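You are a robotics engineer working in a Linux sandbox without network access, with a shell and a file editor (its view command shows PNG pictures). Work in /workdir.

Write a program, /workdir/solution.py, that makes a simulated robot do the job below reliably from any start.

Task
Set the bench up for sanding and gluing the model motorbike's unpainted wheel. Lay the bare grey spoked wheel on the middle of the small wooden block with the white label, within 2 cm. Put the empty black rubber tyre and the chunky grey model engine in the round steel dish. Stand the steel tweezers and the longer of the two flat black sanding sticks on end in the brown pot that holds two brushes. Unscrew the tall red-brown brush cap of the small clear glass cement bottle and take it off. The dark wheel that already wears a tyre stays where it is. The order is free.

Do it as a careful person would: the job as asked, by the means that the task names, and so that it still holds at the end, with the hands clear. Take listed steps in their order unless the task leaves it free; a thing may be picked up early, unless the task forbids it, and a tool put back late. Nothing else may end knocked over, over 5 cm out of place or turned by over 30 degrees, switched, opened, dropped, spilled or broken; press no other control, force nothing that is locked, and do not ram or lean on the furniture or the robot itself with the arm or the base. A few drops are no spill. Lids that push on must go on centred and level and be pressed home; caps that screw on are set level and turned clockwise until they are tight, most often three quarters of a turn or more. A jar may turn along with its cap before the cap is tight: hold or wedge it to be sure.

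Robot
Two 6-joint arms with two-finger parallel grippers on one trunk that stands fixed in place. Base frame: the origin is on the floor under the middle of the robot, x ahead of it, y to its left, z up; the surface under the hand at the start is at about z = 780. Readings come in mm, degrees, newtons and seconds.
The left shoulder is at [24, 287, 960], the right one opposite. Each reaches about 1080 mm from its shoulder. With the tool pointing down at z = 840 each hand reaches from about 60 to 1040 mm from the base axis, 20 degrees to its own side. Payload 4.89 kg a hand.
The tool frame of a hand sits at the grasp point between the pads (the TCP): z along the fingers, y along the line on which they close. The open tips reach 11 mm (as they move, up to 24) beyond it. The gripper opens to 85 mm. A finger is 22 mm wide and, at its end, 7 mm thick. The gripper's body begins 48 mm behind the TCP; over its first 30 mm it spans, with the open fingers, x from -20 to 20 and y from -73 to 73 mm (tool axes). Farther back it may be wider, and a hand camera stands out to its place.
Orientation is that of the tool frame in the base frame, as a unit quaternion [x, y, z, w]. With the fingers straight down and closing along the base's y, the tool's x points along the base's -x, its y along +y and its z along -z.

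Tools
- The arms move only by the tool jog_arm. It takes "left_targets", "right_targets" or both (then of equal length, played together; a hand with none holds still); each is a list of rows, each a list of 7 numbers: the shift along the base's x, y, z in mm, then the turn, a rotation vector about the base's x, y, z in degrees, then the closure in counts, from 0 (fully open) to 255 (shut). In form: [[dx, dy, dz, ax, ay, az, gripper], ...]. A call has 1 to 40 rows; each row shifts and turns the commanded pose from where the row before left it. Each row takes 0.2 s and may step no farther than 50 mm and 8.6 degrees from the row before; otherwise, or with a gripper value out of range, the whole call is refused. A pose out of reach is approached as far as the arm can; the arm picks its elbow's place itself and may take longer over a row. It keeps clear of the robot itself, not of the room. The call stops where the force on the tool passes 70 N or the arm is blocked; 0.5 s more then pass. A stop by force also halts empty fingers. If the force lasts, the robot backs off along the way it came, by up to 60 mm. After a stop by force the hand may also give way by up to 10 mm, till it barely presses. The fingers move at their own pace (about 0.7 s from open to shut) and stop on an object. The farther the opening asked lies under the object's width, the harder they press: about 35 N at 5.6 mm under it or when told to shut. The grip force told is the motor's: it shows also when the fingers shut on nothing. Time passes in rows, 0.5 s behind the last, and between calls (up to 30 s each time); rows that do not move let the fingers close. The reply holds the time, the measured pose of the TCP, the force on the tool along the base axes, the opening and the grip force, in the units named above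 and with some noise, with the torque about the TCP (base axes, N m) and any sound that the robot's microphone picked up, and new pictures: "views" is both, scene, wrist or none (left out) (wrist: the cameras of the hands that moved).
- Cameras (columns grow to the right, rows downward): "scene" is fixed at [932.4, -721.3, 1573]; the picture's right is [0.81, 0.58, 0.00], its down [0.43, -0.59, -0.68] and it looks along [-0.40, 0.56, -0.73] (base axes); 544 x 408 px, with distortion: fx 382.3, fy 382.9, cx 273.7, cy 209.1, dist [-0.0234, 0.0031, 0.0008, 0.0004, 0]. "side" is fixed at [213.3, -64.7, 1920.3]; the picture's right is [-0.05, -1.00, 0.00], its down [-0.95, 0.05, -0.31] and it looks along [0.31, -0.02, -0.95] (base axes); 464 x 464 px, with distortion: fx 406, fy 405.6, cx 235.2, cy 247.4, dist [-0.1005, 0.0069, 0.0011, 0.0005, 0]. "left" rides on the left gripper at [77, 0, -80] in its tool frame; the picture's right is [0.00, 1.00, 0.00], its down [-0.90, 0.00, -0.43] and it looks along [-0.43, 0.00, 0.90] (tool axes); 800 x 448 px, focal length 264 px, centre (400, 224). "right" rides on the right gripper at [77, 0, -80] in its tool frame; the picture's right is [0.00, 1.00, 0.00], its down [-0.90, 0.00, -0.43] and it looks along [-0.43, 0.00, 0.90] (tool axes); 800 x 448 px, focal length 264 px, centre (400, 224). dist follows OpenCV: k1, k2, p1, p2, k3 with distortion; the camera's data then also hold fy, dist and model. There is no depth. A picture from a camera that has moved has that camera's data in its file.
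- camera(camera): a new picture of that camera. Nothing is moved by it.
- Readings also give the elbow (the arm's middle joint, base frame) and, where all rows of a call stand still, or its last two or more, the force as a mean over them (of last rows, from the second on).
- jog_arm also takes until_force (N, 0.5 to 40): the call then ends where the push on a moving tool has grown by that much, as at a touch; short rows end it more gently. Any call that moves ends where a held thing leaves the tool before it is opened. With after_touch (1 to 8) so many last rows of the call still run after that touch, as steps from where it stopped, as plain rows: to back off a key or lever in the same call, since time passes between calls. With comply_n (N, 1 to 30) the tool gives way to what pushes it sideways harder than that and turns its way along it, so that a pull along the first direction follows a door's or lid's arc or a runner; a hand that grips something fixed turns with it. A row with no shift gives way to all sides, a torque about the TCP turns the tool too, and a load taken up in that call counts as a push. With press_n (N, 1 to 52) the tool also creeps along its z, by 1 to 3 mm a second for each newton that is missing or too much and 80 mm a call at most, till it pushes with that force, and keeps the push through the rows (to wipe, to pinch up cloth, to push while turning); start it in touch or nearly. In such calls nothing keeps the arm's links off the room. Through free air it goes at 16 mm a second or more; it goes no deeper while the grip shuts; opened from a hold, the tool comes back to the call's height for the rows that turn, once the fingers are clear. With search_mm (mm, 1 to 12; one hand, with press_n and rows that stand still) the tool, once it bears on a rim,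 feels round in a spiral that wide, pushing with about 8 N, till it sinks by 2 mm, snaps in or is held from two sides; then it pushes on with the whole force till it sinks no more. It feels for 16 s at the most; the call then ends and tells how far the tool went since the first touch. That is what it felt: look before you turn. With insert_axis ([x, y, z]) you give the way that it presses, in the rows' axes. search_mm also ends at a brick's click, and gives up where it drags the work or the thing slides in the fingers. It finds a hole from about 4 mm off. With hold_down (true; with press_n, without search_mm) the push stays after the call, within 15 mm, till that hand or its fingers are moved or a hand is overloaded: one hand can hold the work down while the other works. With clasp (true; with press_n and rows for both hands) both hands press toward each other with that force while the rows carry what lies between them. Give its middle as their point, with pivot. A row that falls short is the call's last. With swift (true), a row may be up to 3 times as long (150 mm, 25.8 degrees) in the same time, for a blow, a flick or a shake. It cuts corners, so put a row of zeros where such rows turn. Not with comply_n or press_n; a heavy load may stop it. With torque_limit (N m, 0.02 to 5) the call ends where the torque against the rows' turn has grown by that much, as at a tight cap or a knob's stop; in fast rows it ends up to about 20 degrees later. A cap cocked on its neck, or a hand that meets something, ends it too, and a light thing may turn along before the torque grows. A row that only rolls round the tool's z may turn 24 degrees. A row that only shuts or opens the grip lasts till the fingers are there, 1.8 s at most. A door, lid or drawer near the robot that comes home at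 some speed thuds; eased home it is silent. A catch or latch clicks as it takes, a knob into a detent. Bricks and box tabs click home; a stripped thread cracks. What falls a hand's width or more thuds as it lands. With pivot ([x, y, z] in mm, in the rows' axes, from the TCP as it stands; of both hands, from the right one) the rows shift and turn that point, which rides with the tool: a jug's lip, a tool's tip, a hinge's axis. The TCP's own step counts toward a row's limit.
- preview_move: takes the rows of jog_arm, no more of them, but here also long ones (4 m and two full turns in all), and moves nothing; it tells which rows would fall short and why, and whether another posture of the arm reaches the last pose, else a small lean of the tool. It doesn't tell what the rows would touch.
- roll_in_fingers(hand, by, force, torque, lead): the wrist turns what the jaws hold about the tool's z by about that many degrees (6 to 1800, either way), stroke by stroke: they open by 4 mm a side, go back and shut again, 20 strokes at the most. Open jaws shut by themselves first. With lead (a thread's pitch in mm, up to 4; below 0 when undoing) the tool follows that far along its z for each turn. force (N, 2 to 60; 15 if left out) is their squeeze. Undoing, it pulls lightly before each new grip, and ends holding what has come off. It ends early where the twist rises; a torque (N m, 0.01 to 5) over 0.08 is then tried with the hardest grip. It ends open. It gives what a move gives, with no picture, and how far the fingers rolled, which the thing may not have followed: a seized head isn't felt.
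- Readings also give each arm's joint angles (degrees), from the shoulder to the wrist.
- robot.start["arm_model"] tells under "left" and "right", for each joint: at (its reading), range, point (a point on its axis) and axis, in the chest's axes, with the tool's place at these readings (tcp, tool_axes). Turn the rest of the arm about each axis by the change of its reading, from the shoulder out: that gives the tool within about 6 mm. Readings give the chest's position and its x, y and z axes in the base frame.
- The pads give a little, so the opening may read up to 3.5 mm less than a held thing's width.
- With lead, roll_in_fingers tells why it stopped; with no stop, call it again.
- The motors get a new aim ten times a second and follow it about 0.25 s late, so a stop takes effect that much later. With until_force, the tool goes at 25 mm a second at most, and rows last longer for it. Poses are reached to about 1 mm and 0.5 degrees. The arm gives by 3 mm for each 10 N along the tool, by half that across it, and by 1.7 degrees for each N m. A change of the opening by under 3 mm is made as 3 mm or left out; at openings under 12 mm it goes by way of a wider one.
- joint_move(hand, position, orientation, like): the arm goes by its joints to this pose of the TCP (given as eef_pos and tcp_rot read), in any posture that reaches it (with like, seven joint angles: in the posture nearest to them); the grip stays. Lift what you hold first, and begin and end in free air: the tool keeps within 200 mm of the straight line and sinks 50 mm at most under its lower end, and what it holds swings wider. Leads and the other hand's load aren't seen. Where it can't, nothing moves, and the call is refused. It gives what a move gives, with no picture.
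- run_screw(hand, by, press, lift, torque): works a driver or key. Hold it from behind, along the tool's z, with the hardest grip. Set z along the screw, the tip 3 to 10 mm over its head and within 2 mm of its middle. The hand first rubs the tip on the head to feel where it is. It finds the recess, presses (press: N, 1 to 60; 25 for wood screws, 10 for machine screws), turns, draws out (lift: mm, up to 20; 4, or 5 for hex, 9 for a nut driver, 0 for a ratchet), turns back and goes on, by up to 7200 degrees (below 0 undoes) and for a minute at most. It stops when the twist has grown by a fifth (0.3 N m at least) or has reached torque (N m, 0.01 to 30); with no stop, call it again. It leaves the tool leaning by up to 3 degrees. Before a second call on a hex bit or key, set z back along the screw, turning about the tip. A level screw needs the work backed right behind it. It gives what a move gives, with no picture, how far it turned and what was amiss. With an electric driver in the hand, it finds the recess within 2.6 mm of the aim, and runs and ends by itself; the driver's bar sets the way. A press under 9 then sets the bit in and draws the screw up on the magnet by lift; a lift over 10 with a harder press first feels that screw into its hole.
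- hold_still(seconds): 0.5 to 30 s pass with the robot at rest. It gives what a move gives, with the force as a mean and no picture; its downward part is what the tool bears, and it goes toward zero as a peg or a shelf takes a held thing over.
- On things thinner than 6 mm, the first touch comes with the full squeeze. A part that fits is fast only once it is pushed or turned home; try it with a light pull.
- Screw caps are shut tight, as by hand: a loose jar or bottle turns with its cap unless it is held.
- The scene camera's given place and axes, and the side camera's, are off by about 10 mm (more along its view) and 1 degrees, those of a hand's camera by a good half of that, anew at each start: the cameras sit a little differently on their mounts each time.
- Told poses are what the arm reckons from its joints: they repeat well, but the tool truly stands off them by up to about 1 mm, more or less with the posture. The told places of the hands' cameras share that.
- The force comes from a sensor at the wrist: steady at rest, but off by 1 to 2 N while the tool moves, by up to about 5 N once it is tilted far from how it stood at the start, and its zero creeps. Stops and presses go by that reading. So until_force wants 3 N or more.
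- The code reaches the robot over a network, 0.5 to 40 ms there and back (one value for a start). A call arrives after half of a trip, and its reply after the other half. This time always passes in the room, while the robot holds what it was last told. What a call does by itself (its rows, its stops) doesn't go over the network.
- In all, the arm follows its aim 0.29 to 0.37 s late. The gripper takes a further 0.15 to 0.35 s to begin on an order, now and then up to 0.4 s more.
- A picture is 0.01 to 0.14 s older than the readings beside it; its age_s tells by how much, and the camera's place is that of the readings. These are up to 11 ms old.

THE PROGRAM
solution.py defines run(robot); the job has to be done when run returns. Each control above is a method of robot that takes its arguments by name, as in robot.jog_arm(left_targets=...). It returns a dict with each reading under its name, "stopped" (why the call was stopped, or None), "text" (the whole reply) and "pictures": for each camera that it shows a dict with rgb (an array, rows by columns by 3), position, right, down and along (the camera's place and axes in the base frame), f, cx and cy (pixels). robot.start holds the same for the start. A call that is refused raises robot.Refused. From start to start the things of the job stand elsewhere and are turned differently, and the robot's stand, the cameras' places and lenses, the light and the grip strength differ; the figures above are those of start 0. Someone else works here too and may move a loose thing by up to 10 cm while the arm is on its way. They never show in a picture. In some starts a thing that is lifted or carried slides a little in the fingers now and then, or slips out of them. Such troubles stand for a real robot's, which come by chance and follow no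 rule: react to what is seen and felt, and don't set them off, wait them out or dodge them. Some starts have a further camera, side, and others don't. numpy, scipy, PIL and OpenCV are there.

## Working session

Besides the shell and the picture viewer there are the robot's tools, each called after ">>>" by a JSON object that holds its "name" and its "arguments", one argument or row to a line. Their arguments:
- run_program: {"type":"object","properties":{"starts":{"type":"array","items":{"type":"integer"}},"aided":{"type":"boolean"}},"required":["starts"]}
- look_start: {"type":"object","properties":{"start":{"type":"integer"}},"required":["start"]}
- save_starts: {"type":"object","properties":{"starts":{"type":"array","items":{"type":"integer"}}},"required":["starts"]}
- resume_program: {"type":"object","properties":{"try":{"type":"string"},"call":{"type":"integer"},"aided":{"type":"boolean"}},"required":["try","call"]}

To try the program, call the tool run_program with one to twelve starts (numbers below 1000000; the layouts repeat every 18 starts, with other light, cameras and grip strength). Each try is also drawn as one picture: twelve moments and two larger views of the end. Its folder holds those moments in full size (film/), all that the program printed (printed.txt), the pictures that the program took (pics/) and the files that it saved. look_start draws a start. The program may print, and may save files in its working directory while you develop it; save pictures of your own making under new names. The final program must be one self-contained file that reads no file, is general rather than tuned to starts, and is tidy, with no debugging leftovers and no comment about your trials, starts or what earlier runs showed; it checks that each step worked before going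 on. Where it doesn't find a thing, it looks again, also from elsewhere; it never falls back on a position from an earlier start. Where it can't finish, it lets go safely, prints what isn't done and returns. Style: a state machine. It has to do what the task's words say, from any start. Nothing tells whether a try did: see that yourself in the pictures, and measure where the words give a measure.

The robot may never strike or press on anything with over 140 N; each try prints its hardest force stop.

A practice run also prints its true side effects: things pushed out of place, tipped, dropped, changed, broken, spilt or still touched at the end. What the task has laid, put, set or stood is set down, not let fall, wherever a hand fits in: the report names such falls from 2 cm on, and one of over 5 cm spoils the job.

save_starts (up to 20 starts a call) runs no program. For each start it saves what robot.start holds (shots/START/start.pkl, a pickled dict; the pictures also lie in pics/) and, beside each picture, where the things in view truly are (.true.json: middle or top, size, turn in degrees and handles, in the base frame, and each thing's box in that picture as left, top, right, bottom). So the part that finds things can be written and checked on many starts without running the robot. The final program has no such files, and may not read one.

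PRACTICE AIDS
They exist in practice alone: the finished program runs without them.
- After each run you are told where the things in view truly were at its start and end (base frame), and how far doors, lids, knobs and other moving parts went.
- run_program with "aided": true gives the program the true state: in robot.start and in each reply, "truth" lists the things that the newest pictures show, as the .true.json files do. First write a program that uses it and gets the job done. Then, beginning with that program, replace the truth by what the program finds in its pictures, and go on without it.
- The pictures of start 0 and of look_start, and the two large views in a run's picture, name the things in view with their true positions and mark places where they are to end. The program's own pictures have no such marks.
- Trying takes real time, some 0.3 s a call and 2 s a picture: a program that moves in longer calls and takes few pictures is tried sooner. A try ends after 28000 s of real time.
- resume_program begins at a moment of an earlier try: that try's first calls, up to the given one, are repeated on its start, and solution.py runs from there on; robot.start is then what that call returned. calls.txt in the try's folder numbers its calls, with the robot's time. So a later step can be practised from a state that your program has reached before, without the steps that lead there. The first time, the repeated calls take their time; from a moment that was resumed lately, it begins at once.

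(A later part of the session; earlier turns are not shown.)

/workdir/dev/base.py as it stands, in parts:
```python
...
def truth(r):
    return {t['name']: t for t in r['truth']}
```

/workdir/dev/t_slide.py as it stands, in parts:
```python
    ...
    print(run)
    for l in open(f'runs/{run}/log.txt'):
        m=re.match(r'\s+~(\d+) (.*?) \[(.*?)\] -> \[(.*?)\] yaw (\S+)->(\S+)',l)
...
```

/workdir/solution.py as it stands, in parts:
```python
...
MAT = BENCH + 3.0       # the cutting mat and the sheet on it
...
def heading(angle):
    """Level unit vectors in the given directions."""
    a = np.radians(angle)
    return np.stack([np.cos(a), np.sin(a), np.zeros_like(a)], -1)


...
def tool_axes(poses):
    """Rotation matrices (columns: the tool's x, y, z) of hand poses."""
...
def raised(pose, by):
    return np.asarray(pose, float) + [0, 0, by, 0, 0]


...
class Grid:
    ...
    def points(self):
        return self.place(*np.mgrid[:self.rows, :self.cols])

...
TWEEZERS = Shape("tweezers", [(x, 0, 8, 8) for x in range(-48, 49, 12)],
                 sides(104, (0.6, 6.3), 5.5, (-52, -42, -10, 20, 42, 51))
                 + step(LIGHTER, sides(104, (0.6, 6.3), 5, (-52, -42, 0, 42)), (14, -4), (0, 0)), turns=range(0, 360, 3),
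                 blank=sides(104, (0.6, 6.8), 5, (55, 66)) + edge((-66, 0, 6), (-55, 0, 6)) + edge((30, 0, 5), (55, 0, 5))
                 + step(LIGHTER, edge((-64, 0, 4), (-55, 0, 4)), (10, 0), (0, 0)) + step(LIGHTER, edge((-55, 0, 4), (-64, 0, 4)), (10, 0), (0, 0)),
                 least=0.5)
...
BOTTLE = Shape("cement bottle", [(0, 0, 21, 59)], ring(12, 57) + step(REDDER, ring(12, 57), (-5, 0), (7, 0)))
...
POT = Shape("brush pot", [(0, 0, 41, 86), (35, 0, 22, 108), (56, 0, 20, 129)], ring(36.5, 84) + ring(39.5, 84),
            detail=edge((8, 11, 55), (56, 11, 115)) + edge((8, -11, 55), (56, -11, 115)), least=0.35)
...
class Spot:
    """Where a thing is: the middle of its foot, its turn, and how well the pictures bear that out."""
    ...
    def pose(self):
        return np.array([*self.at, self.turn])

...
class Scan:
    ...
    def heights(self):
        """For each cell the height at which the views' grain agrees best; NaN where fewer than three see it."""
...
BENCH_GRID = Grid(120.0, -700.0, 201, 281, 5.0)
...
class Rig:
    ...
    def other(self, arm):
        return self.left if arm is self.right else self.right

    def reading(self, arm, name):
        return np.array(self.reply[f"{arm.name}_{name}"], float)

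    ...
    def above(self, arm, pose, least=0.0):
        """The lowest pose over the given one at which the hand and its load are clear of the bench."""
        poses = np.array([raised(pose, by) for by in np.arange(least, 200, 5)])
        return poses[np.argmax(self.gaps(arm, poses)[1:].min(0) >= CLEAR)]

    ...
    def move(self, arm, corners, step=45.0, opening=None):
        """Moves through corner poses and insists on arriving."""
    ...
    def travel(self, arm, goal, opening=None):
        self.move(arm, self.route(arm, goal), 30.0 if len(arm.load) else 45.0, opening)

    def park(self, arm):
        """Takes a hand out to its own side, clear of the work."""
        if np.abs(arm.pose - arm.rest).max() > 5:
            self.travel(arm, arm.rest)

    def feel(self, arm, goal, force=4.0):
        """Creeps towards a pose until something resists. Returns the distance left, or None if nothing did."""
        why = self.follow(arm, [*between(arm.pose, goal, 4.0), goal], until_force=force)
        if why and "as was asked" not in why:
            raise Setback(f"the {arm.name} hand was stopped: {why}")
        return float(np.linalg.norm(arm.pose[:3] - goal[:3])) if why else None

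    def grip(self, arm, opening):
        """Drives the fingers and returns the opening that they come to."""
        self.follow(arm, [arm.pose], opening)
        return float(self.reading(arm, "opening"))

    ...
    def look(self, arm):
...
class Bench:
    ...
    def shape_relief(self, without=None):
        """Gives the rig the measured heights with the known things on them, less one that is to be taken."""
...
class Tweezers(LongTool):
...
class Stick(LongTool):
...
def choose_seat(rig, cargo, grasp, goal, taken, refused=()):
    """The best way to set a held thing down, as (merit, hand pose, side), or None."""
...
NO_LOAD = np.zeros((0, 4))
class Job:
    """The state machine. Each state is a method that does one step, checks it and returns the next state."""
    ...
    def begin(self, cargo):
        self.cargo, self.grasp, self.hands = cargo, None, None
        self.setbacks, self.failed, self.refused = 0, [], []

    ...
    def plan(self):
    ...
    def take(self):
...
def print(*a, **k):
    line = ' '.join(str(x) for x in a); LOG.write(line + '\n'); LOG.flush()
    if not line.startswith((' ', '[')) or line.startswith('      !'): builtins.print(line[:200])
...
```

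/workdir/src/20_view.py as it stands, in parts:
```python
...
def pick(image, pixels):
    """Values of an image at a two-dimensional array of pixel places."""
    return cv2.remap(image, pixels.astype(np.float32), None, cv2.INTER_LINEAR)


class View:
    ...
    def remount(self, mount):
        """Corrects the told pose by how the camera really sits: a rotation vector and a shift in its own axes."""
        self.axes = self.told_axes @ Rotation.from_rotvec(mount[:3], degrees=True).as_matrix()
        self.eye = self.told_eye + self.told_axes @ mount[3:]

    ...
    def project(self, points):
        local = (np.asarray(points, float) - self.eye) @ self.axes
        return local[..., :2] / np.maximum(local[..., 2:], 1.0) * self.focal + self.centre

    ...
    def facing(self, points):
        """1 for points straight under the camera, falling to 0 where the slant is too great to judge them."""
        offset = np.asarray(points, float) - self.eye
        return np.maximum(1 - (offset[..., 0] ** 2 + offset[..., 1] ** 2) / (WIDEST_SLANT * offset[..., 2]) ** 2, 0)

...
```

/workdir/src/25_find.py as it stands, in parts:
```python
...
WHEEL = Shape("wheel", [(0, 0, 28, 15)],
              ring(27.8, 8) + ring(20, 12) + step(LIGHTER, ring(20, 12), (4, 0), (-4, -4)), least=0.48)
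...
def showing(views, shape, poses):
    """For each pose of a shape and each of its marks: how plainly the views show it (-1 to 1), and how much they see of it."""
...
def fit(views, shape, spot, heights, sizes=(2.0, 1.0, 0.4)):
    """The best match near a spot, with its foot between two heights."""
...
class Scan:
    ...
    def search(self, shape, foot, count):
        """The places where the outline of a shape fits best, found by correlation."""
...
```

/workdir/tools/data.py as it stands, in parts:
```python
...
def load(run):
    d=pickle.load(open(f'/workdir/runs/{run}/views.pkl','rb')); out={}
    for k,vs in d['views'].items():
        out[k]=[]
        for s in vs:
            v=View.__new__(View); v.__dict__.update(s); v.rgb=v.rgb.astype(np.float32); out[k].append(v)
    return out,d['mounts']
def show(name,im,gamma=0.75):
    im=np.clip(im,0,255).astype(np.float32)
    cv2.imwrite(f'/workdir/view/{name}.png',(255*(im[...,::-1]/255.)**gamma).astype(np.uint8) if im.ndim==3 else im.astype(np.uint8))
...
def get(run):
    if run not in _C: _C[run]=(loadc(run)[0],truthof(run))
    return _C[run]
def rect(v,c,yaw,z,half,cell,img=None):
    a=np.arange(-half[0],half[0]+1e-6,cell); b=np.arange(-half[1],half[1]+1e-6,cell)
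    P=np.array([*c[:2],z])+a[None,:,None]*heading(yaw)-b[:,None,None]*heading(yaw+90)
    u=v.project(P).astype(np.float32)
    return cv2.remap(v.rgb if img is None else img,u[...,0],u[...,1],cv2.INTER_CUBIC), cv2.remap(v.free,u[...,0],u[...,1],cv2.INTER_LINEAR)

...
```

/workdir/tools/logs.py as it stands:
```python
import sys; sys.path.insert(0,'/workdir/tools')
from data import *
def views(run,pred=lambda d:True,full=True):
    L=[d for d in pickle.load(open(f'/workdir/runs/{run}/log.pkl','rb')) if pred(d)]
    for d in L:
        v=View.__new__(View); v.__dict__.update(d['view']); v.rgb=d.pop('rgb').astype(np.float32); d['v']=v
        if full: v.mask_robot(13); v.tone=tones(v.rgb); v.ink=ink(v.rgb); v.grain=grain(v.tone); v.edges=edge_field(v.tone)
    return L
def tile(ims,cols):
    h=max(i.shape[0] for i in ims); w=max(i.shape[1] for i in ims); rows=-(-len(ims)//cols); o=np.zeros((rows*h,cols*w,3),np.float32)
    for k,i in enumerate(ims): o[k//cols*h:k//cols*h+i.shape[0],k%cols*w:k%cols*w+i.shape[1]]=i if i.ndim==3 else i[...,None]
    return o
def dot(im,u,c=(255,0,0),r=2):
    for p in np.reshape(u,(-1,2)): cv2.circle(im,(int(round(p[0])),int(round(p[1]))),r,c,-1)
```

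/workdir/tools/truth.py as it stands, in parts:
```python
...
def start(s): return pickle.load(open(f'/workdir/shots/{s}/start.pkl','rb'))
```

```bash
cd /workdir && cat > dev/e11.py <<'E'

import pickle
np.set_printoptions(suppress=True, precision=1, linewidth=200)
def run(robot):
    job = Job(robot); rig, B = job.rig, job.bench; T = {t['name']: t for t in robot.start['truth']}; log = []
    bot = np.array(T['glass cement bottle']['centre'][:2]); rig.lamp = np.array([*(bot + [-77, 586]), 1153]); B.heights[:] = MAT
    for xy, r, z in ((bot + [-254, -197], 35, 830), (bot + [-199, -81], 45, 820)): B.heights[np.linalg.norm(BENCH_GRID.points() - xy, axis=-1) < r] = z
    def spot(n, dz=0):
        t = T[n]; return Spot(np.array([*t['centre'][:2], t['foot_top_z'][0]], float), t['yaw'])
    B.spots[POT] = spot('brush pot'); B.spots[BOTTLE] = spot('glass cement bottle'); B.shape_relief()
    for cargo, n in ((Stick(), 'broad sanding stick'), (Tweezers(), 'steel tweezers')):
        job.begin(cargo); s = spot(n)
        if cargo.shape is TWEEZERS: s.at -= 2 * heading(s.turn + 90)
        B.spots[cargo.shape] = s; g = job.grasp = job.plan(); arm = g.arm
        rig.park(rig.other(arm)); rig.grip(arm, cargo.gape); rig.travel(arm, rig.above(arm, g.pose, 20)); job.take()
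        _, seat, _ = choose_seat(rig, cargo, g, B.spots[POT], []); hover = rig.above(arm, seat, 20); last = None
        try:
            for k in range(8):
                rig.travel(arm, hover if k % 2 == 0 else np.array([550, -100 * arm.inward, 930, hover[3], 0.]))
                rep = robot.camera(camera=arm.name); t = {t['name']: t for t in rep['truth']}[n]; v = rig.look(arm)
                A = tool_axes(arm.pose); l = arm.load[:, :3]; a = A @ (l[-1] - l[0]); a /= np.linalg.norm(a)
                print(n[-5:], k, A.T @ (t['centre'] - arm.pose[:3]), 'tilt', t['tilt'], round(np.degrees(np.arcsin(abs(a[2])))), rig.reading(arm, 'opening'))
                log.append(dict(view={k: x for k, x in vars(v).items() if k not in ('tone', 'ink', 'edges', 'grain', 'free', 'rgb')}, rgb=v.rgb.astype(np.uint8), pose=arm.pose.copy(), truth={n: t}, tag=n, gpose=g.pose, spot=(g.spot.at, g.spot.turn), call=k, load=arm.load))
            rig.travel(arm, raised(g.pose, 25)); rig.feel(arm, g.pose)
        except Setback as e: print(e)
        rig.grip(arm, cargo.gape); arm.load = NO_LOAD; rig.move(arm, [raised(arm.pose, 40)])
    pickle.dump(log, open('log.pkl', 'wb'))
E
cat src/*.py dev/e11.py > solution.py
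```

```text
(no output)
```

>>> {"name": "run_program", "arguments": {
  "starts": [106,107,103],
  "aided": true
}}

```text
start 106: the program crashed; ended at 79 s after 42 calls; force stops 0; side effects: engine tipped; engine is still touched; picture: runs/018_start106/film.png
truly, at the start (base frame, mm): grey spoked wheel middle [632.0, 57.0, 791.0], turned 113.0 degrees; wooden display base middle [389.0, 463.0, 789.0], turned -171.0 degrees; black rubber tyre middle [736.0, 272.0, 790.0]; dish top [384.0, 179.0, 794.0], turned 88.0 degrees; grey model engine middle [642.0, 135.0, 796.0], turned -177.0 degrees; steel tweezers middle [661.0, 177.0, 788.0], turned 1.0 degrees; brush pot middle [227.0, -139.0, 822.0], turned 136.0 degrees; broad sanding stick middle [752.0, -150.0, 785.0], turned -154.0 degrees; glass cement bottle middle [779.0, -38.0, 806.0], turned -94.0 degrees; narrow sprue middle [648.0, 357.0, 787.0], turned -90.0 degrees; timer dial middle [525.0, -235.0, 828.0], turned to 0.0 degrees (shut 0.0, open 355.0); left mouse button middle [603.0, -100.0, 810.0], turned to -0.0 degrees (shut 0.0, open 2.0); right mouse button middle [606.0, -135.0, 810.0], turned to -0.0 degrees (shut 0.0, open 2.0); black computer mouse middle [580.0, -119.0, 801.0], turned -87.0 degrees; scroll wheel middle [612.0, -117.0, 802.0], turned to 0.0 degrees (shut 0.0, open 360.0); tweezer leg middle [653.0, 171.0, 788.0], turned to -0.0 degrees (shut 0.0, open 6.0)
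truly, at the end (base frame, mm): grey spoked wheel middle [632.0, 57.0, 791.0], turned 113.0 degrees; wooden display base middle [389.0, 463.0, 789.0], turned -171.0 degrees; black rubber tyre middle [736.0, 272.0, 790.0]; dish top [384.0, 179.0, 794.0], turned 88.0 degrees; grey model engine middle [635.0, 174.0, 796.0], turned -180.0 degrees; steel tweezers middle [661.0, 190.0, 784.0], turned 2.0 degrees; brush pot middle [227.0, -139.0, 822.0], turned 136.0 degrees; broad sanding stick middle [755.0, -150.0, 785.0], turned -154.0 degrees; glass cement bottle middle [779.0, -38.0, 806.0], turned -94.0 degrees; tweezer leg middle [653.0, 189.0, 789.0], turned to -0.0 degrees (shut 0.0, open 6.0); instruction sheet middle [607.0, 125.0, 783.0], its own corners [[452.0, 218.0, 780.0], [467.0, 11.0, 780.0], [761.0, 32.0, 783.0], [746.0, 239.0, 784.0]], 100% lying open; tiny black bracket middle [592.0, 118.0, 785.0], turned -85.0 degrees; curved black tubing middle [711.0, 71.0, 784.0]; grey engine plate middle [738.0, 86.0, 785.0], turned -90.0 degrees; long black tubing middle [782.0, 234.0, 784.0]; thin wire coil middle [784.0, 108.0, 784.0], turned -90.0 degrees
truly, parts that move: timer dial turns from 0 (shut) to 355 (open) degrees: 0 at the start, 0 to 0 on the way, 0 at the end; left mouse button turns from 0 (shut) to 2 (open) degrees: -0 at the start, -0 to -0 on the way, -0 at the end; right mouse button turns from 0 (shut) to 2 (open) degrees: -0 at the start, -0 to -0 on the way, -0 at the end; scroll wheel turns from 0 (shut) to 360 (open) degrees: 0 at the start, 0 to 0 on the way, 0 at the end; tweezer leg turns from 0 (shut) to 6 (open) degrees: -0 at the start, -0 to -0 on the way, -0 at the end; nipper handle turns from 0 (shut) to 18 (open) degrees: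 -0 at the start, -0 to -0 on the way, -0 at the end
stick 0 [32.8  0.2 47.3] tilt 80 80 21.7
stick 1 [33.2 -0.1 47. ] tilt 30 30 21.7
stick 2 [32.4 -0.5 47.8] tilt 80 80 21.7
stick 3 [33.9  0.6 47. ] tilt 30 30 21.7
stick 4 [32.4 -0.5 47.8] tilt 80 80 21.7
stick 5 [33.2 -0.1 48. ] tilt 30 30 21.7
stick 6 [32.8  0.2 47.3] tilt 80 80 21.7
stick 7 [31.1  0.5 53. ] tilt 36 30 21.7
Traceback (most recent call last):
  File "solution.py", line 1497, in run
    rig.park(rig.other(arm)); rig.grip(arm, cargo.gape); rig.travel(arm, rig.above(arm, g.pose, 20)); job.take()
                                                                                                      ~~~~~~~~^^
  File "solution.py", line 1302, in take
    raise Setback(f"the fingers did not come down beside the {cargo.shape.name}")
<run_path>.Setback: the fingers did not come down beside the tweezers

start 107: the program ran to its end; ended at 134 s after 76 calls; force stops 0; side effects: none; picture: runs/018_start107/film.png
truly, at the start (base frame, mm): grey spoked wheel middle [830.0, 26.0, 791.0], turned -75.0 degrees; wooden display base middle [422.0, 357.0, 789.0], turned 53.0 degrees; black rubber tyre middle [837.0, 172.0, 790.0]; dish top [386.0, -196.0, 794.0], turned -51.0 degrees; grey model engine middle [706.0, 93.0, 796.0], turned -156.0 degrees; steel tweezers middle [706.0, -72.0, 788.0], turned 76.0 degrees; brush pot middle [376.0, -441.0, 822.0], turned 165.0 degrees; broad sanding stick middle [852.0, -250.0, 785.0], turned -154.0 degrees; glass cement bottle middle [879.0, -138.0, 806.0], turned -94.0 degrees; timer dial middle [625.0, -335.0, 828.0], turned to 0.0 degrees (shut 0.0, open 355.0); lamp head middle [790.0, 468.0, 1173.0], turned to 0.0 degrees (shut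 -25.0, open 45.0); kitchen timer middle [625.0, -335.0, 797.0], turned -90.0 degrees; right mouse button middle [706.0, -235.0, 810.0], turned to -0.0 degrees (shut 0.0, open 2.0); black computer mouse middle [680.0, -219.0, 801.0], turned -87.0 degrees; white paint brush middle [363.0, -426.0, 848.0], turned -105.0 degrees; scroll wheel middle [712.0, -218.0, 802.0], turned to 0.0 degrees (shut 0.0, open 360.0)
truly, at the end (base frame, mm): grey spoked wheel middle [830.0, 26.0, 791.0], turned -75.0 degrees; wooden display base middle [422.0, 357.0, 789.0], turned 53.0 degrees; black rubber tyre middle [837.0, 172.0, 790.0]; dish top [386.0, -196.0, 794.0], turned -51.0 degrees; grey model engine middle [706.0, 93.0, 796.0], turned -156.0 degrees; steel tweezers middle [704.0, -68.0, 788.0], turned 76.0 degrees; brush pot middle [376.0, -441.0, 822.0], turned 165.0 degrees; broad sanding stick middle [852.0, -251.0, 785.0], turned -154.0 degrees; glass cement bottle middle [879.0, -138.0, 806.0], turned -94.0 degrees; tweezer leg middle [708.0, -77.0, 788.0], turned to -0.0 degrees (shut 0.0, open 6.0); left mouse button middle [703.0, -200.0, 810.0], turned to -0.0 degrees (shut 0.0, open 2.0); scroll wheel middle [712.0, -218.0, 802.0], turned to 0.0 degrees (shut 0.0, open 360.0); black computer mouse middle [680.0, -219.0, 801.0], turned -87.0 degrees; right mouse button middle [706.0, -235.0, 810.0], turned to -0.0 degrees (shut 0.0, open 2.0); blue sprue nippers middle [809.0, -181.0, 787.0], turned -90.0 degrees; tiny black bracket middle [692.0, 18.0, 785.0], turned -85.0 degrees
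truly, parts that move: timer dial turns from 0 (shut) to 355 (open) degrees: 0 at the start, 0 to 0 on the way, 0 at the end; lamp head turns from -25 (shut) to 45 (open) degrees: 0 at the start, 0 to 0 on the way, 0 at the end; right mouse button turns from 0 (shut) to 2 (open) degrees: -0 at the start, -0 to -0 on the way, -0 at the end; scroll wheel turns from 0 (shut) to 360 (open) degrees: 0 at the start, 0 to 0 on the way, 0 at the end; left mouse button turns from 0 (shut) to 2 (open) degrees: -0 at the start, -0 to -0 on the way, -0 at the end; nipper handle turns from 0 (shut) to 18 (open) degrees: -0 at the start, -0 to -0 on the way, -0 at the end; tweezer leg turns from 0 (shut) to 6 (open) degrees: -0 at the start, -0 to 0.7 on the way, -0 at the end
stick 0 [32.3  0.  49.5] tilt 80 80 21.6
stick 1 [29.8 -0.7 51. ] tilt 33 30 21.6
stick 2 [30.2 -0.9 53.5] tilt 85 80 21.6
stick 3 [29.1  0.5 53. ] tilt 35 30 21.6
stick 4 [29.  -0.3 55. ] tilt 88 80 21.6
stick 5 [27.9 -0.2 55. ] tilt 38 30 21.6
stick 6 [29.  -0.3 55. ] tilt 88 80 21.6
stick 7 [27.9 -0.2 55. ] tilt 38 30 21.6
ezers 0 [27.1 -5.6 43. ] tilt 99 80 3.7
ezers 1 [27.6 -5.3 43. ] tilt 29 30 3.7
ezers 2 [27.1 -5.6 43. ] tilt 99 80 3.7
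ezers 3 [27.6 -5.3 43. ] tilt 29 30 3.7
ezers 4 [26.8 -5.3 43.9] tilt 99 80 3.2
ezers 5 [27.6 -5.3 43. ] tilt 29 30 3.2
ezers 6 [28.1 -5.6 43.3] tilt 99 80 3.2
ezers 7 [27.6 -5.3 43. ] tilt 29 30 3.2

start 103: the program ran to its end; ended at 107 s after 67 calls; force stops 0; side effects: none; picture: runs/018_start103/film.png
truly, at the start (base frame, mm): grey spoked wheel middle [871.0, 200.0, 791.0], turned -82.0 degrees; wooden display base middle [545.0, 427.0, 789.0], turned 20.0 degrees; black rubber tyre middle [886.0, 322.0, 790.0]; dish top [399.0, 127.0, 794.0], turned -51.0 degrees; grey model engine middle [783.0, 216.0, 796.0], turned 26.0 degrees; steel tweezers middle [745.0, 107.0, 788.0], turned 117.0 degrees; brush pot middle [377.0, -154.0, 822.0], turned -167.0 degrees; broad sanding stick middle [902.0, -100.0, 785.0], turned -154.0 degrees; glass cement bottle middle [929.0, 12.0, 806.0], turned -94.0 degrees; timer dial middle [675.0, -185.0, 828.0], turned to 0.0 degrees (shut 0.0, open 355.0); green paint brush middle [363.0, -168.0, 848.0], turned -77.0 degrees; white paint brush middle [358.0, -147.0, 848.0], turned -77.0 degrees; kitchen timer middle [675.0, -185.0, 797.0], turned -90.0 degrees; right mouse button middle [756.0, -85.0, 810.0], turned to -0.0 degrees (shut 0.0, open 2.0); black computer mouse middle [730.0, -69.0, 801.0], turned -87.0 degrees; left mouse button middle [753.0, -50.0, 810.0], turned to -0.0 degrees (shut 0.0, open 2.0)
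truly, at the end (base frame, mm): grey spoked wheel middle [871.0, 200.0, 791.0], turned -82.0 degrees; wooden display base middle [545.0, 427.0, 789.0], turned 20.0 degrees; black rubber tyre middle [886.0, 322.0, 790.0]; dish top [399.0, 127.0, 794.0], turned -51.0 degrees; grey model engine middle [783.0, 216.0, 796.0], turned 26.0 degrees; steel tweezers middle [373.0, -163.0, 868.0], turned 73.0 degrees; brush pot middle [377.0, -154.0, 822.0], turned -167.0 degrees; broad sanding stick middle [560.0, 82.0, 782.0], turned -101.0 degrees; glass cement bottle middle [929.0, 12.0, 806.0], turned -94.0 degrees; tweezer leg middle [365.0, -169.0, 868.0], turned to -0.0 degrees (shut 0.0, open 6.0); white paint brush middle [359.0, -147.0, 848.0], turned -78.0 degrees; green paint brush middle [363.0, -168.0, 848.0], turned -77.0 degrees; steel parts dish middle [399.0, 127.0, 801.0], turned -51.0 degrees; timer dial middle [675.0, -185.0, 828.0], turned to 0.0 degrees (shut 0.0, open 355.0); kitchen timer middle [675.0, -185.0, 797.0], turned -90.0 degrees; black computer mouse middle [730.0, -69.0, 801.0], turned -87.0 degrees
truly, parts that move: timer dial turns from 0 (shut) to 355 (open) degrees: 0 at the start, 0 to 0 on the way, 0 at the end; right mouse button turns from 0 (shut) to 2 (open) degrees: -0 at the start, -0 to -0 on the way, -0 at the end; left mouse button turns from 0 (shut) to 2 (open) degrees: -0 at the start, -0 to -0 on the way, -0 at the end; lamp head turns from -25 (shut) to 45 (open) degrees: 0 at the start, 0 to 0 on the way, 0 at the end; nipper handle turns from 0 (shut) to 18 (open) degrees: -0 at the start, -0 to -0 on the way, -0 at the end; tweezer leg turns from 0 (shut) to 6 (open) degrees: -0 at the start, -0 to 1.2 on the way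, -0 at the end
stick 0 [23.7  0.6 55.7] tilt 83 80 21.5
stick 1 [23.5  0.3 57. ] tilt 43 40 21.5
stick 2 [24.3  0.6 56.4] tilt 83 80 21.5
stick 3 [23.5  0.3 56. ] tilt 43 40 21.5
stick 4 [24.3  0.6 56.4] tilt 83 80 21.5
stick 5 [23.5  0.3 56. ] tilt 43 40 21.5
stick 6 [24.2  0.4 57.8] tilt 84 80 21.5
stick 7 [24.5  0.5 58. ] tilt 44 40 21.5
the left hand was stopped: stopped in row 4 (left hand): the held thing left the tool; the commanded pose is now the measured one
ezers 0 [27.2 -4.6 42.7] tilt 99 80 3.7
ezers 1 [26.6 -4.1 43. ] tilt 29 30 3.7
ezers 2 [26.8 -3.9 43.9] tilt 99 80 3.3
ezers 3 [26.8 -5.1 44. ] tilt 29 30 3.3
ezers 4 [27.  -5.8 43.4] tilt 99 80 3.3
ezers 5 [26.8 -5.1 44. ] tilt 30 30 3.3
the left hand was stopped: stopped in row 15 (left hand): the held thing left the tool; the commanded pose is now the measured one
```

```bash
cd /workdir && cat > dev/t_held.py <<'E'
import sys; sys.path.insert(0,'tools')
from logs import *
import re
np.set_printoptions(suppress=True,precision=1,linewidth=200)
def along_edges(view,first,second):
    du,dv=np.moveaxis(second-first,-1,0); e=pick(view.edges,first)
    return (e[...,0]*(dv*dv-du*du)-e[...,1]*2*du*dv)/(du*du+dv*dv+1e-9)
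def droop(view,pose,grip,foot,halves,bar=0.35):
    axes=tool_axes(pose); px=lambda p: view.project(pose[:3]+p@axes.T)
    shares=np.arange(0.3,1.2,0.005); total=0
    for side in (-1,1):
        ends=np.array([(side*halves[0]+a,side*halves[1]+a+b) for a in np.arange(-3,3.1,.5) for b in np.arange(-5,5.1,.5)])
        y=ends[:,:1]+(ends[:,1:]-ends[:,:1])*shares
        u=px(grip+(foot-grip)*shares[:,None]+y[...,None]*[0,1,0])
        total=total+np.cumsum(along_edges(view,u[:,:-1],u[:,1:])-bar,1).max(0)
    angles=np.arange(-8,20,.5)
    feet=grip+Rotation.from_rotvec(angles[:,None]*[0,-1,0],degrees=True).apply(foot-grip)
    rows=px(grip+(foot-grip)*shares[1:,None])[:,1]
    s=np.interp(px(feet)[:,1],rows[::-1],total[::-1])-np.abs(angles)*0.1
    return angles[np.argmax(s)],px(feet[np.argmax(s)]),s.max()
ims=[];errs=[]
def mounts(run):
    m=re.search(r"mounts (\{.*\})",open(f'runs/{run}/log.txt').read())[1]; return eval(m.replace('array','np.array'))
for run in sys.argv[1:]:
  seen=0
  for d in views(run,lambda d:len(d['load'])>5 and ('carry' in d['tag'] or 'line_up' in d['tag'] or ':' not in d['tag']) and not (run=='017_start106' and d['call']>232)):
    v=d['v']
    if run.startswith('018'): v.remount(mounts('017'+run[3:])[v.hand])
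    stick='sanding' in d['tag']; n='broad sanding stick' if stick else 'steel tweezers'; t=d['truth'][n]; l=d['load'][:,:3]
    if np.linalg.norm(l[0])>np.linalg.norm(l[-1]): l=l[::-1]
    a=(l[-1]-l[0])/np.linalg.norm(l[-1]-l[0]); up=np.array([a[2],0,-a[0]]); c=l.mean(0)-up*(0.5 if stick else 3)
    L,ins=(135,20) if stick else (105,14)
    ang,u,s=droop(v,d['pose'],c-a*(L/2-ins),c+a*L/2,(10.8,10.8) if stick else (1,5))
    ex=np.degrees(np.arcsin(abs((tool_axes(d['pose'])@a)[2]))); tt=min(t['tilt'],180-t['tilt']); true=tt-ex if d['pose'][4]<np.degrees(np.arctan2(a[0],a[2])) and False else None
    w=tool_axes(d['pose'])@a; sg=1 if w@heading(d['pose'][3])<0 else -1
    errs.append(ang-sg*(tt-ex)); print(run[-3:],d['call'],n[-5:],f'est {ang:.1f} true {sg*(tt-ex):.0f} score {s:.0f}',end=' | ' if len(errs)%3 else '\n')
    im=v.rgb.copy(); dot(im,u); ims.append(im[30:260,350:450])
print(); print(np.mean(errs),np.std(errs)); show('a',tile(ims,14),0.7)
E
python3 dev/t_held.py 018_start107 018_start103 017_start101 017_start103 017_start105 017_start106 017_start107 016_start1 016_start6
```

```text
107 0 stick est 2.0 true 0 score 215 | 107 1 stick est 3.5 true 3 score 194 | 107 2 stick est 4.0 true 5 score 205
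107 3 stick est 6.0 true 5 score 184 | 107 4 stick est 7.0 true 8 score 196 | 107 5 stick est 0.0 true 8 score 177
107 6 stick est 7.0 true 8 score 196 | 107 7 stick est 0.5 true 8 score 179 | 107 0 ezers est 3.0 true -1 score 138
107 1 ezers est -4.0 true -1 score 173 | 107 2 ezers est 3.0 true -1 score 136 | 107 3 ezers est -5.5 true -1 score 178
107 4 ezers est 3.0 true -1 score 137 | 107 5 ezers est -5.0 true -1 score 178 | 107 6 ezers est 2.5 true -1 score 138
107 7 ezers est -4.5 true -1 score 174 | 103 0 stick est 3.0 true 3 score 179 | 103 1 stick est 3.5 true 3 score 194
103 2 stick est 3.5 true 3 score 179 | 103 3 stick est 3.5 true 3 score 195 | 103 4 stick est 3.0 true 3 score 179
103 5 stick est 3.5 true 3 score 195 | 103 6 stick est 3.0 true 4 score 178 | 103 7 stick est 3.5 true 4 score 194
103 0 ezers est 3.5 true -1 score 137 | 103 1 ezers est -0.5 true -1 score 124 | 103 2 ezers est 4.5 true -1 score 136
103 3 ezers est 0.0 true -1 score 132 | 103 4 ezers est 6.0 true -1 score 139 | 103 5 ezers est 0.0 true 0 score 142
101 191 ezers est -5.5 true -1 score 199 | 101 197 ezers est -6.5 true -2 score 202 | 101 199 ezers est -7.0 true -2 score 210
101 201 ezers est -7.0 true -2 score 199 | 101 203 ezers est -7.0 true -2 score 210 | 101 205 ezers est -8.0 true -2 score 190
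101 241 stick est -0.5 true 0 score 167 | 103 234 ezers est 1.0 true -1 score 116 | 103 277 stick est -1.0 true -0 score 178
105 189 ezers est -0.5 true -1 score 71 | 105 224 stick est -1.5 true 0 score 192 | 106 187 ezers est -4.0 true 0 score 204
106 223 stick est 6.0 true 6 score 73 | 106 231 stick est 7.0 true 8 score 196 | 107 190 ezers est -5.0 true -1 score 201
107 224 stick est -1.0 true 0 score 180 | rt1 189 ezers est -5.0 true -1 score 103 | rt1 224 stick est 0.0 true 0 score 187
rt6 189 ezers est -0.5 true -1 score 185 | rt6 224 stick est -1.0 true 0 score 193 | 
-0.8100000000000133 3.2463672004257194
```

View /workdir/view/a.png

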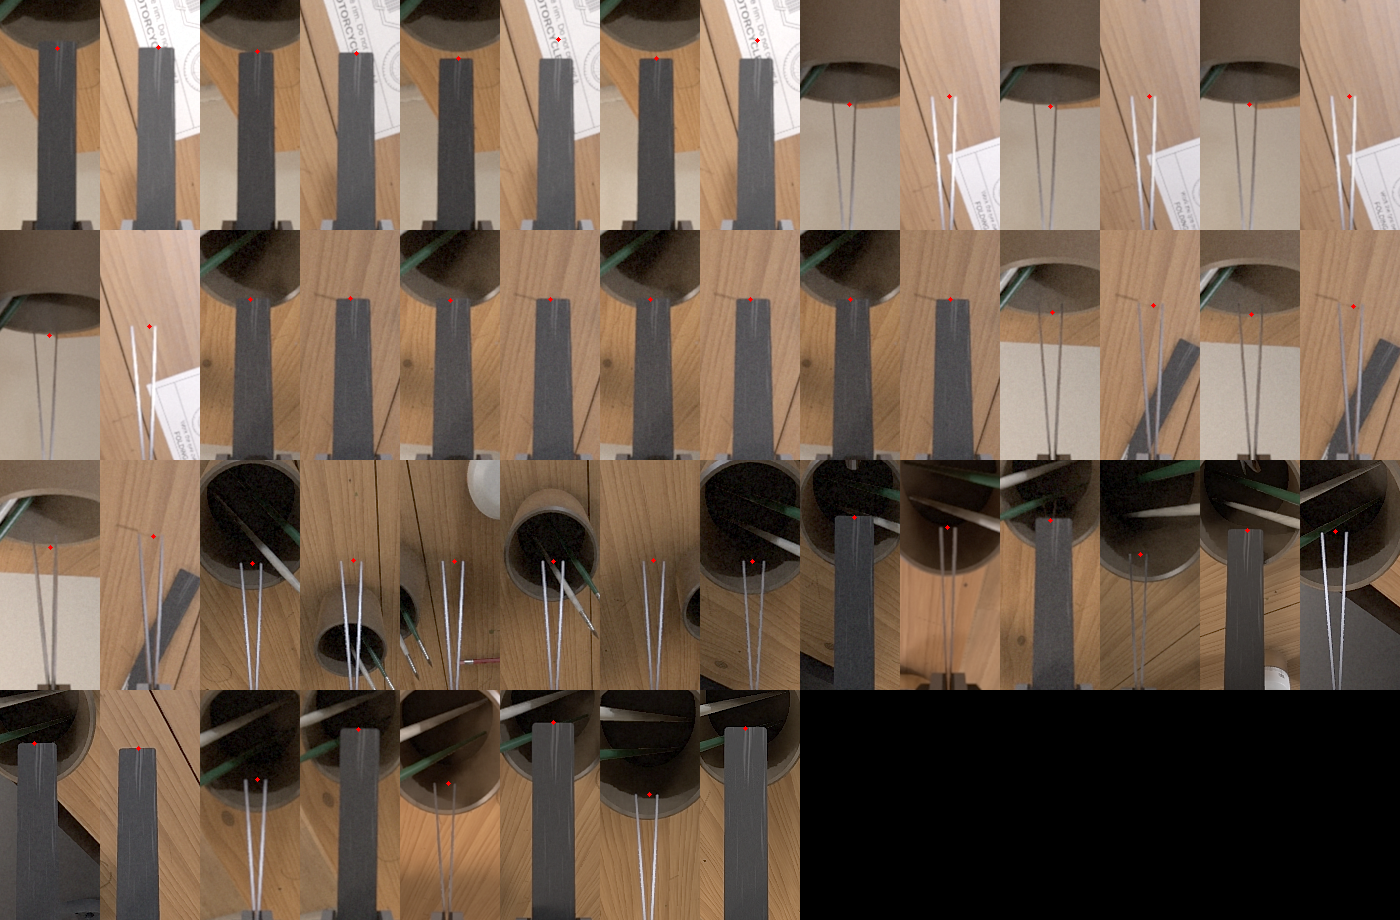

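```bash
cd /workdir && cat > dev/t_end.py <<'E'
import sys; sys.path.insert(0,'tools')
from logs import *
np.set_printoptions(suppress=True,precision=0,linewidth=200)
for run in sys.argv[1:]:
    L=pickle.load(open(f'runs/{run}/log.pkl','rb')); T=L[-1]['truth']; p=T['brush pot']; o=run[9:]
    R=np.array([heading(p['yaw'])[:2],heading(p['yaw']+90)[:2]])
    for n in ('steel tweezers','broad sanding stick','white paint brush','green paint brush'):
        t=T.get(n)
        if t: o+=f" | {n[:5]} {R@(np.array(t['centre'][:2])-p['centre'][:2])} t{t.get('tilt')} {t.get('foot_top_z')}"
    print(o, T['black rubber tyre'].get('size'), [k for k in T['black rubber tyre']])
E
python3 dev/t_end.py 016_start1 016_start6 017_start101 017_start103 017_start105 017_start106 017_start107; grep -h '"name": "goal' -A8 start0/pics/*.json | head -0; python3 - <<'E'
import json
j=json.load(open('/workdir/shots/0/pics/000_side.true.json')); print([k for k in j]); 
for t in j['things']:
    if any(w in t['name'] for w in ('wheel','pot','stick','tweez')): print(t)
E
```

```text
1 | steel [  2. -26.] t101 [787.0, 892.0] | broad [ 2. 30.] t79 [788.0, 921.0] | white [ 16. -10.] t39 [788.0, 907.0] | green [17. 10.] t39 [788.0, 907.0] None ['name', 'centre', 'corners', 'top_z']
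6 | steel [ 13. -24.] t99 [787.0, 892.0] | broad [-1. 30.] t79 [788.0, 921.0] | white [16. -9.] t39 [788.0, 907.0] | green [16. 11.] t39 [788.0, 907.0] None ['name', 'centre', 'corners', 'top_z']
101 | steel [-2. 28.] t98 [787.0, 892.0] | broad [ -1. -30.] t79 [788.0, 921.0] | white [ 19. -10.] t37 [788.0, 911.0] | green [17. 11.] t39 [788.0, 907.0] None ['name', 'centre', 'corners', 'top_z']
103 | steel [ 8. 27.] t82 [787.0, 892.0] | broad [ -1. -29.] t100 [788.0, 922.0] | white [ 16. -11.] t40 [788.0, 907.0] | green [16. 10.] t40 [788.0, 907.0] None ['name', 'centre', 'corners', 'top_z']
105 | steel [-1. 22.] t108 [787.0, 889.0] | broad [ -2. -29.] t79 [788.0, 921.0] | white [16. -9.] t39 [788.0, 907.0] | green [17.  6.] t40 [788.0, 906.0] None ['name', 'centre', 'corners', 'top_z']
106 | steel [  1. -27.] t100 [787.0, 892.0] | broad [-57.  36.] t43 [895.0, 990.0] | white [ 15. -10.] t39 [788.0, 907.0] | green [16.  6.] t40 [788.0, 906.0] None ['name', 'centre', 'corners', 'top_z']
107 | steel [  2. -27.] t99 [787.0, 892.0] | broad [ 1. 29.] t78 [788.0, 921.0] | white [17. -9.] t39 [788.0, 907.0] | green [18.  8.] t40 [788.0, 907.0] None ['name', 'centre', 'corners', 'top_z']
['time_s', 'things']
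{'name': 'grey spoked wheel', 'centre': [750.0, 96.0, 791.0], 'size': [56.0, 56.0, 15.0], 'yaw': -97.0, 'tilt': 0, 'foot_top_z': [783.0, 798.0], 'box': [166, 184, 185, 201]}
{'name': 'steel tweezers', 'centre': [646.0, 59.0, 785.0], 'size': [105.0, 7.0, 9.0], 'yaw': 85.0, 'tilt': 1, 'foot_top_z': [779.0, 790.0], 'box': [175, 224, 206, 226]}
{'name': 'brush pot', 'centre': [369.0, -353.0, 822.0], 'size': [80.0, 80.0, 85.0], 'yaw': 3.0, 'tilt': 0, 'foot_top_z': [780.0, 865.0], 'box': [322, 291, 357, 325]}
{'name': 'broad sanding stick', 'centre': [902.0, -250.0, 785.0], 'size': [135.0, 22.0, 4.0], 'yaw': -154.0, 'tilt': 0, 'foot_top_z': [783.0, 787.0], 'box': [271, 129, 295, 164]}
{'name': 'tweezer leg', 'centre': [652.0, 51.0, 785.0], 'moves': 'turns', 'axis': [-0.01, -0.02, 1.0], 'pivot': [646.0, 21.0, 784.0], 'now': -0.0, 'shut_open': [0.0, 6.0], 'box': [173, 221, 200, 224]}
```

```bash
cd /workdir && cat > dev/v_wheel.py <<'E'
import sys; sys.path.insert(0,'tools')
from logs import *
np.set_printoptions(suppress=True,precision=2,linewidth=200)
ims=[]
for run in ('016_start1','017_start101','017_start106'):
    L=views(run,lambda d:d['tag'].startswith(('survey','find_thing:tyre','find_thing:wheel')) and d['pose'][4]<50); V=[d['v'] for d in L]
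    T=truth(int(run.split('start')[1])%18); b=np.array(T['glass cement bottle']['centre'][:2])
    for c in (b+[9,438],np.array(T['grey spoked wheel']['centre'][:2])):
        vs=[d['v'] for d in L if 'tyre' not in d['tag'] or c[1]>b[1]+400]
        f=fit(vs,WHEEL,Spot(np.array([*c,783.]),0),(778,786)); print(f.score,f.at[:2]-c,showing(vs,WHEEL,f.pose)[0][0])
        vs=sorted(vs,key=lambda v:-v.facing(f.at)*pick(v.free,v.project(f.at[None,None]))[0,0])[:2]
        ims+=[rect(v,f.at,0,793,(55,55),0.4)[0] for v in vs]
show('a',tile(ims,4),0.75)
E
python3 dev/v_wheel.py
```

```text
0.553476653694275 [-0.6 -2.4] [0.5  0.52 0.65 0.62 0.62 0.77 0.67 0.53 0.91 0.82 0.53 0.37]
0.6613910607861273 [-1.   0.4] [0.51 0.77 0.78 0.7  0.91 0.82 0.44 0.49 0.99 0.97 0.88 0.75]
0.4894974954349298 [ 0.2 -3.3] [0.42 0.62 0.62 0.52 0.8  0.74 0.44 0.57 0.71 0.81 0.38 0.25]
0.5910925446736333 [ 0.4 -0.4] [0.25 0.27 0.91 0.96 0.88 0.93 0.42 0.4  0.98 0.98 0.96 0.89]
0.5587157645461541 [-0.6 -2. ] [0.44 0.47 0.5  0.52 0.84 0.79 0.61 0.58 0.92 0.86 0.57 0.56]
0.5841289659349787 [-0.6  0. ] [0.31 0.31 0.59 0.67 0.95 0.88 0.5  0.53 0.99 0.98 0.92 0.83]
```

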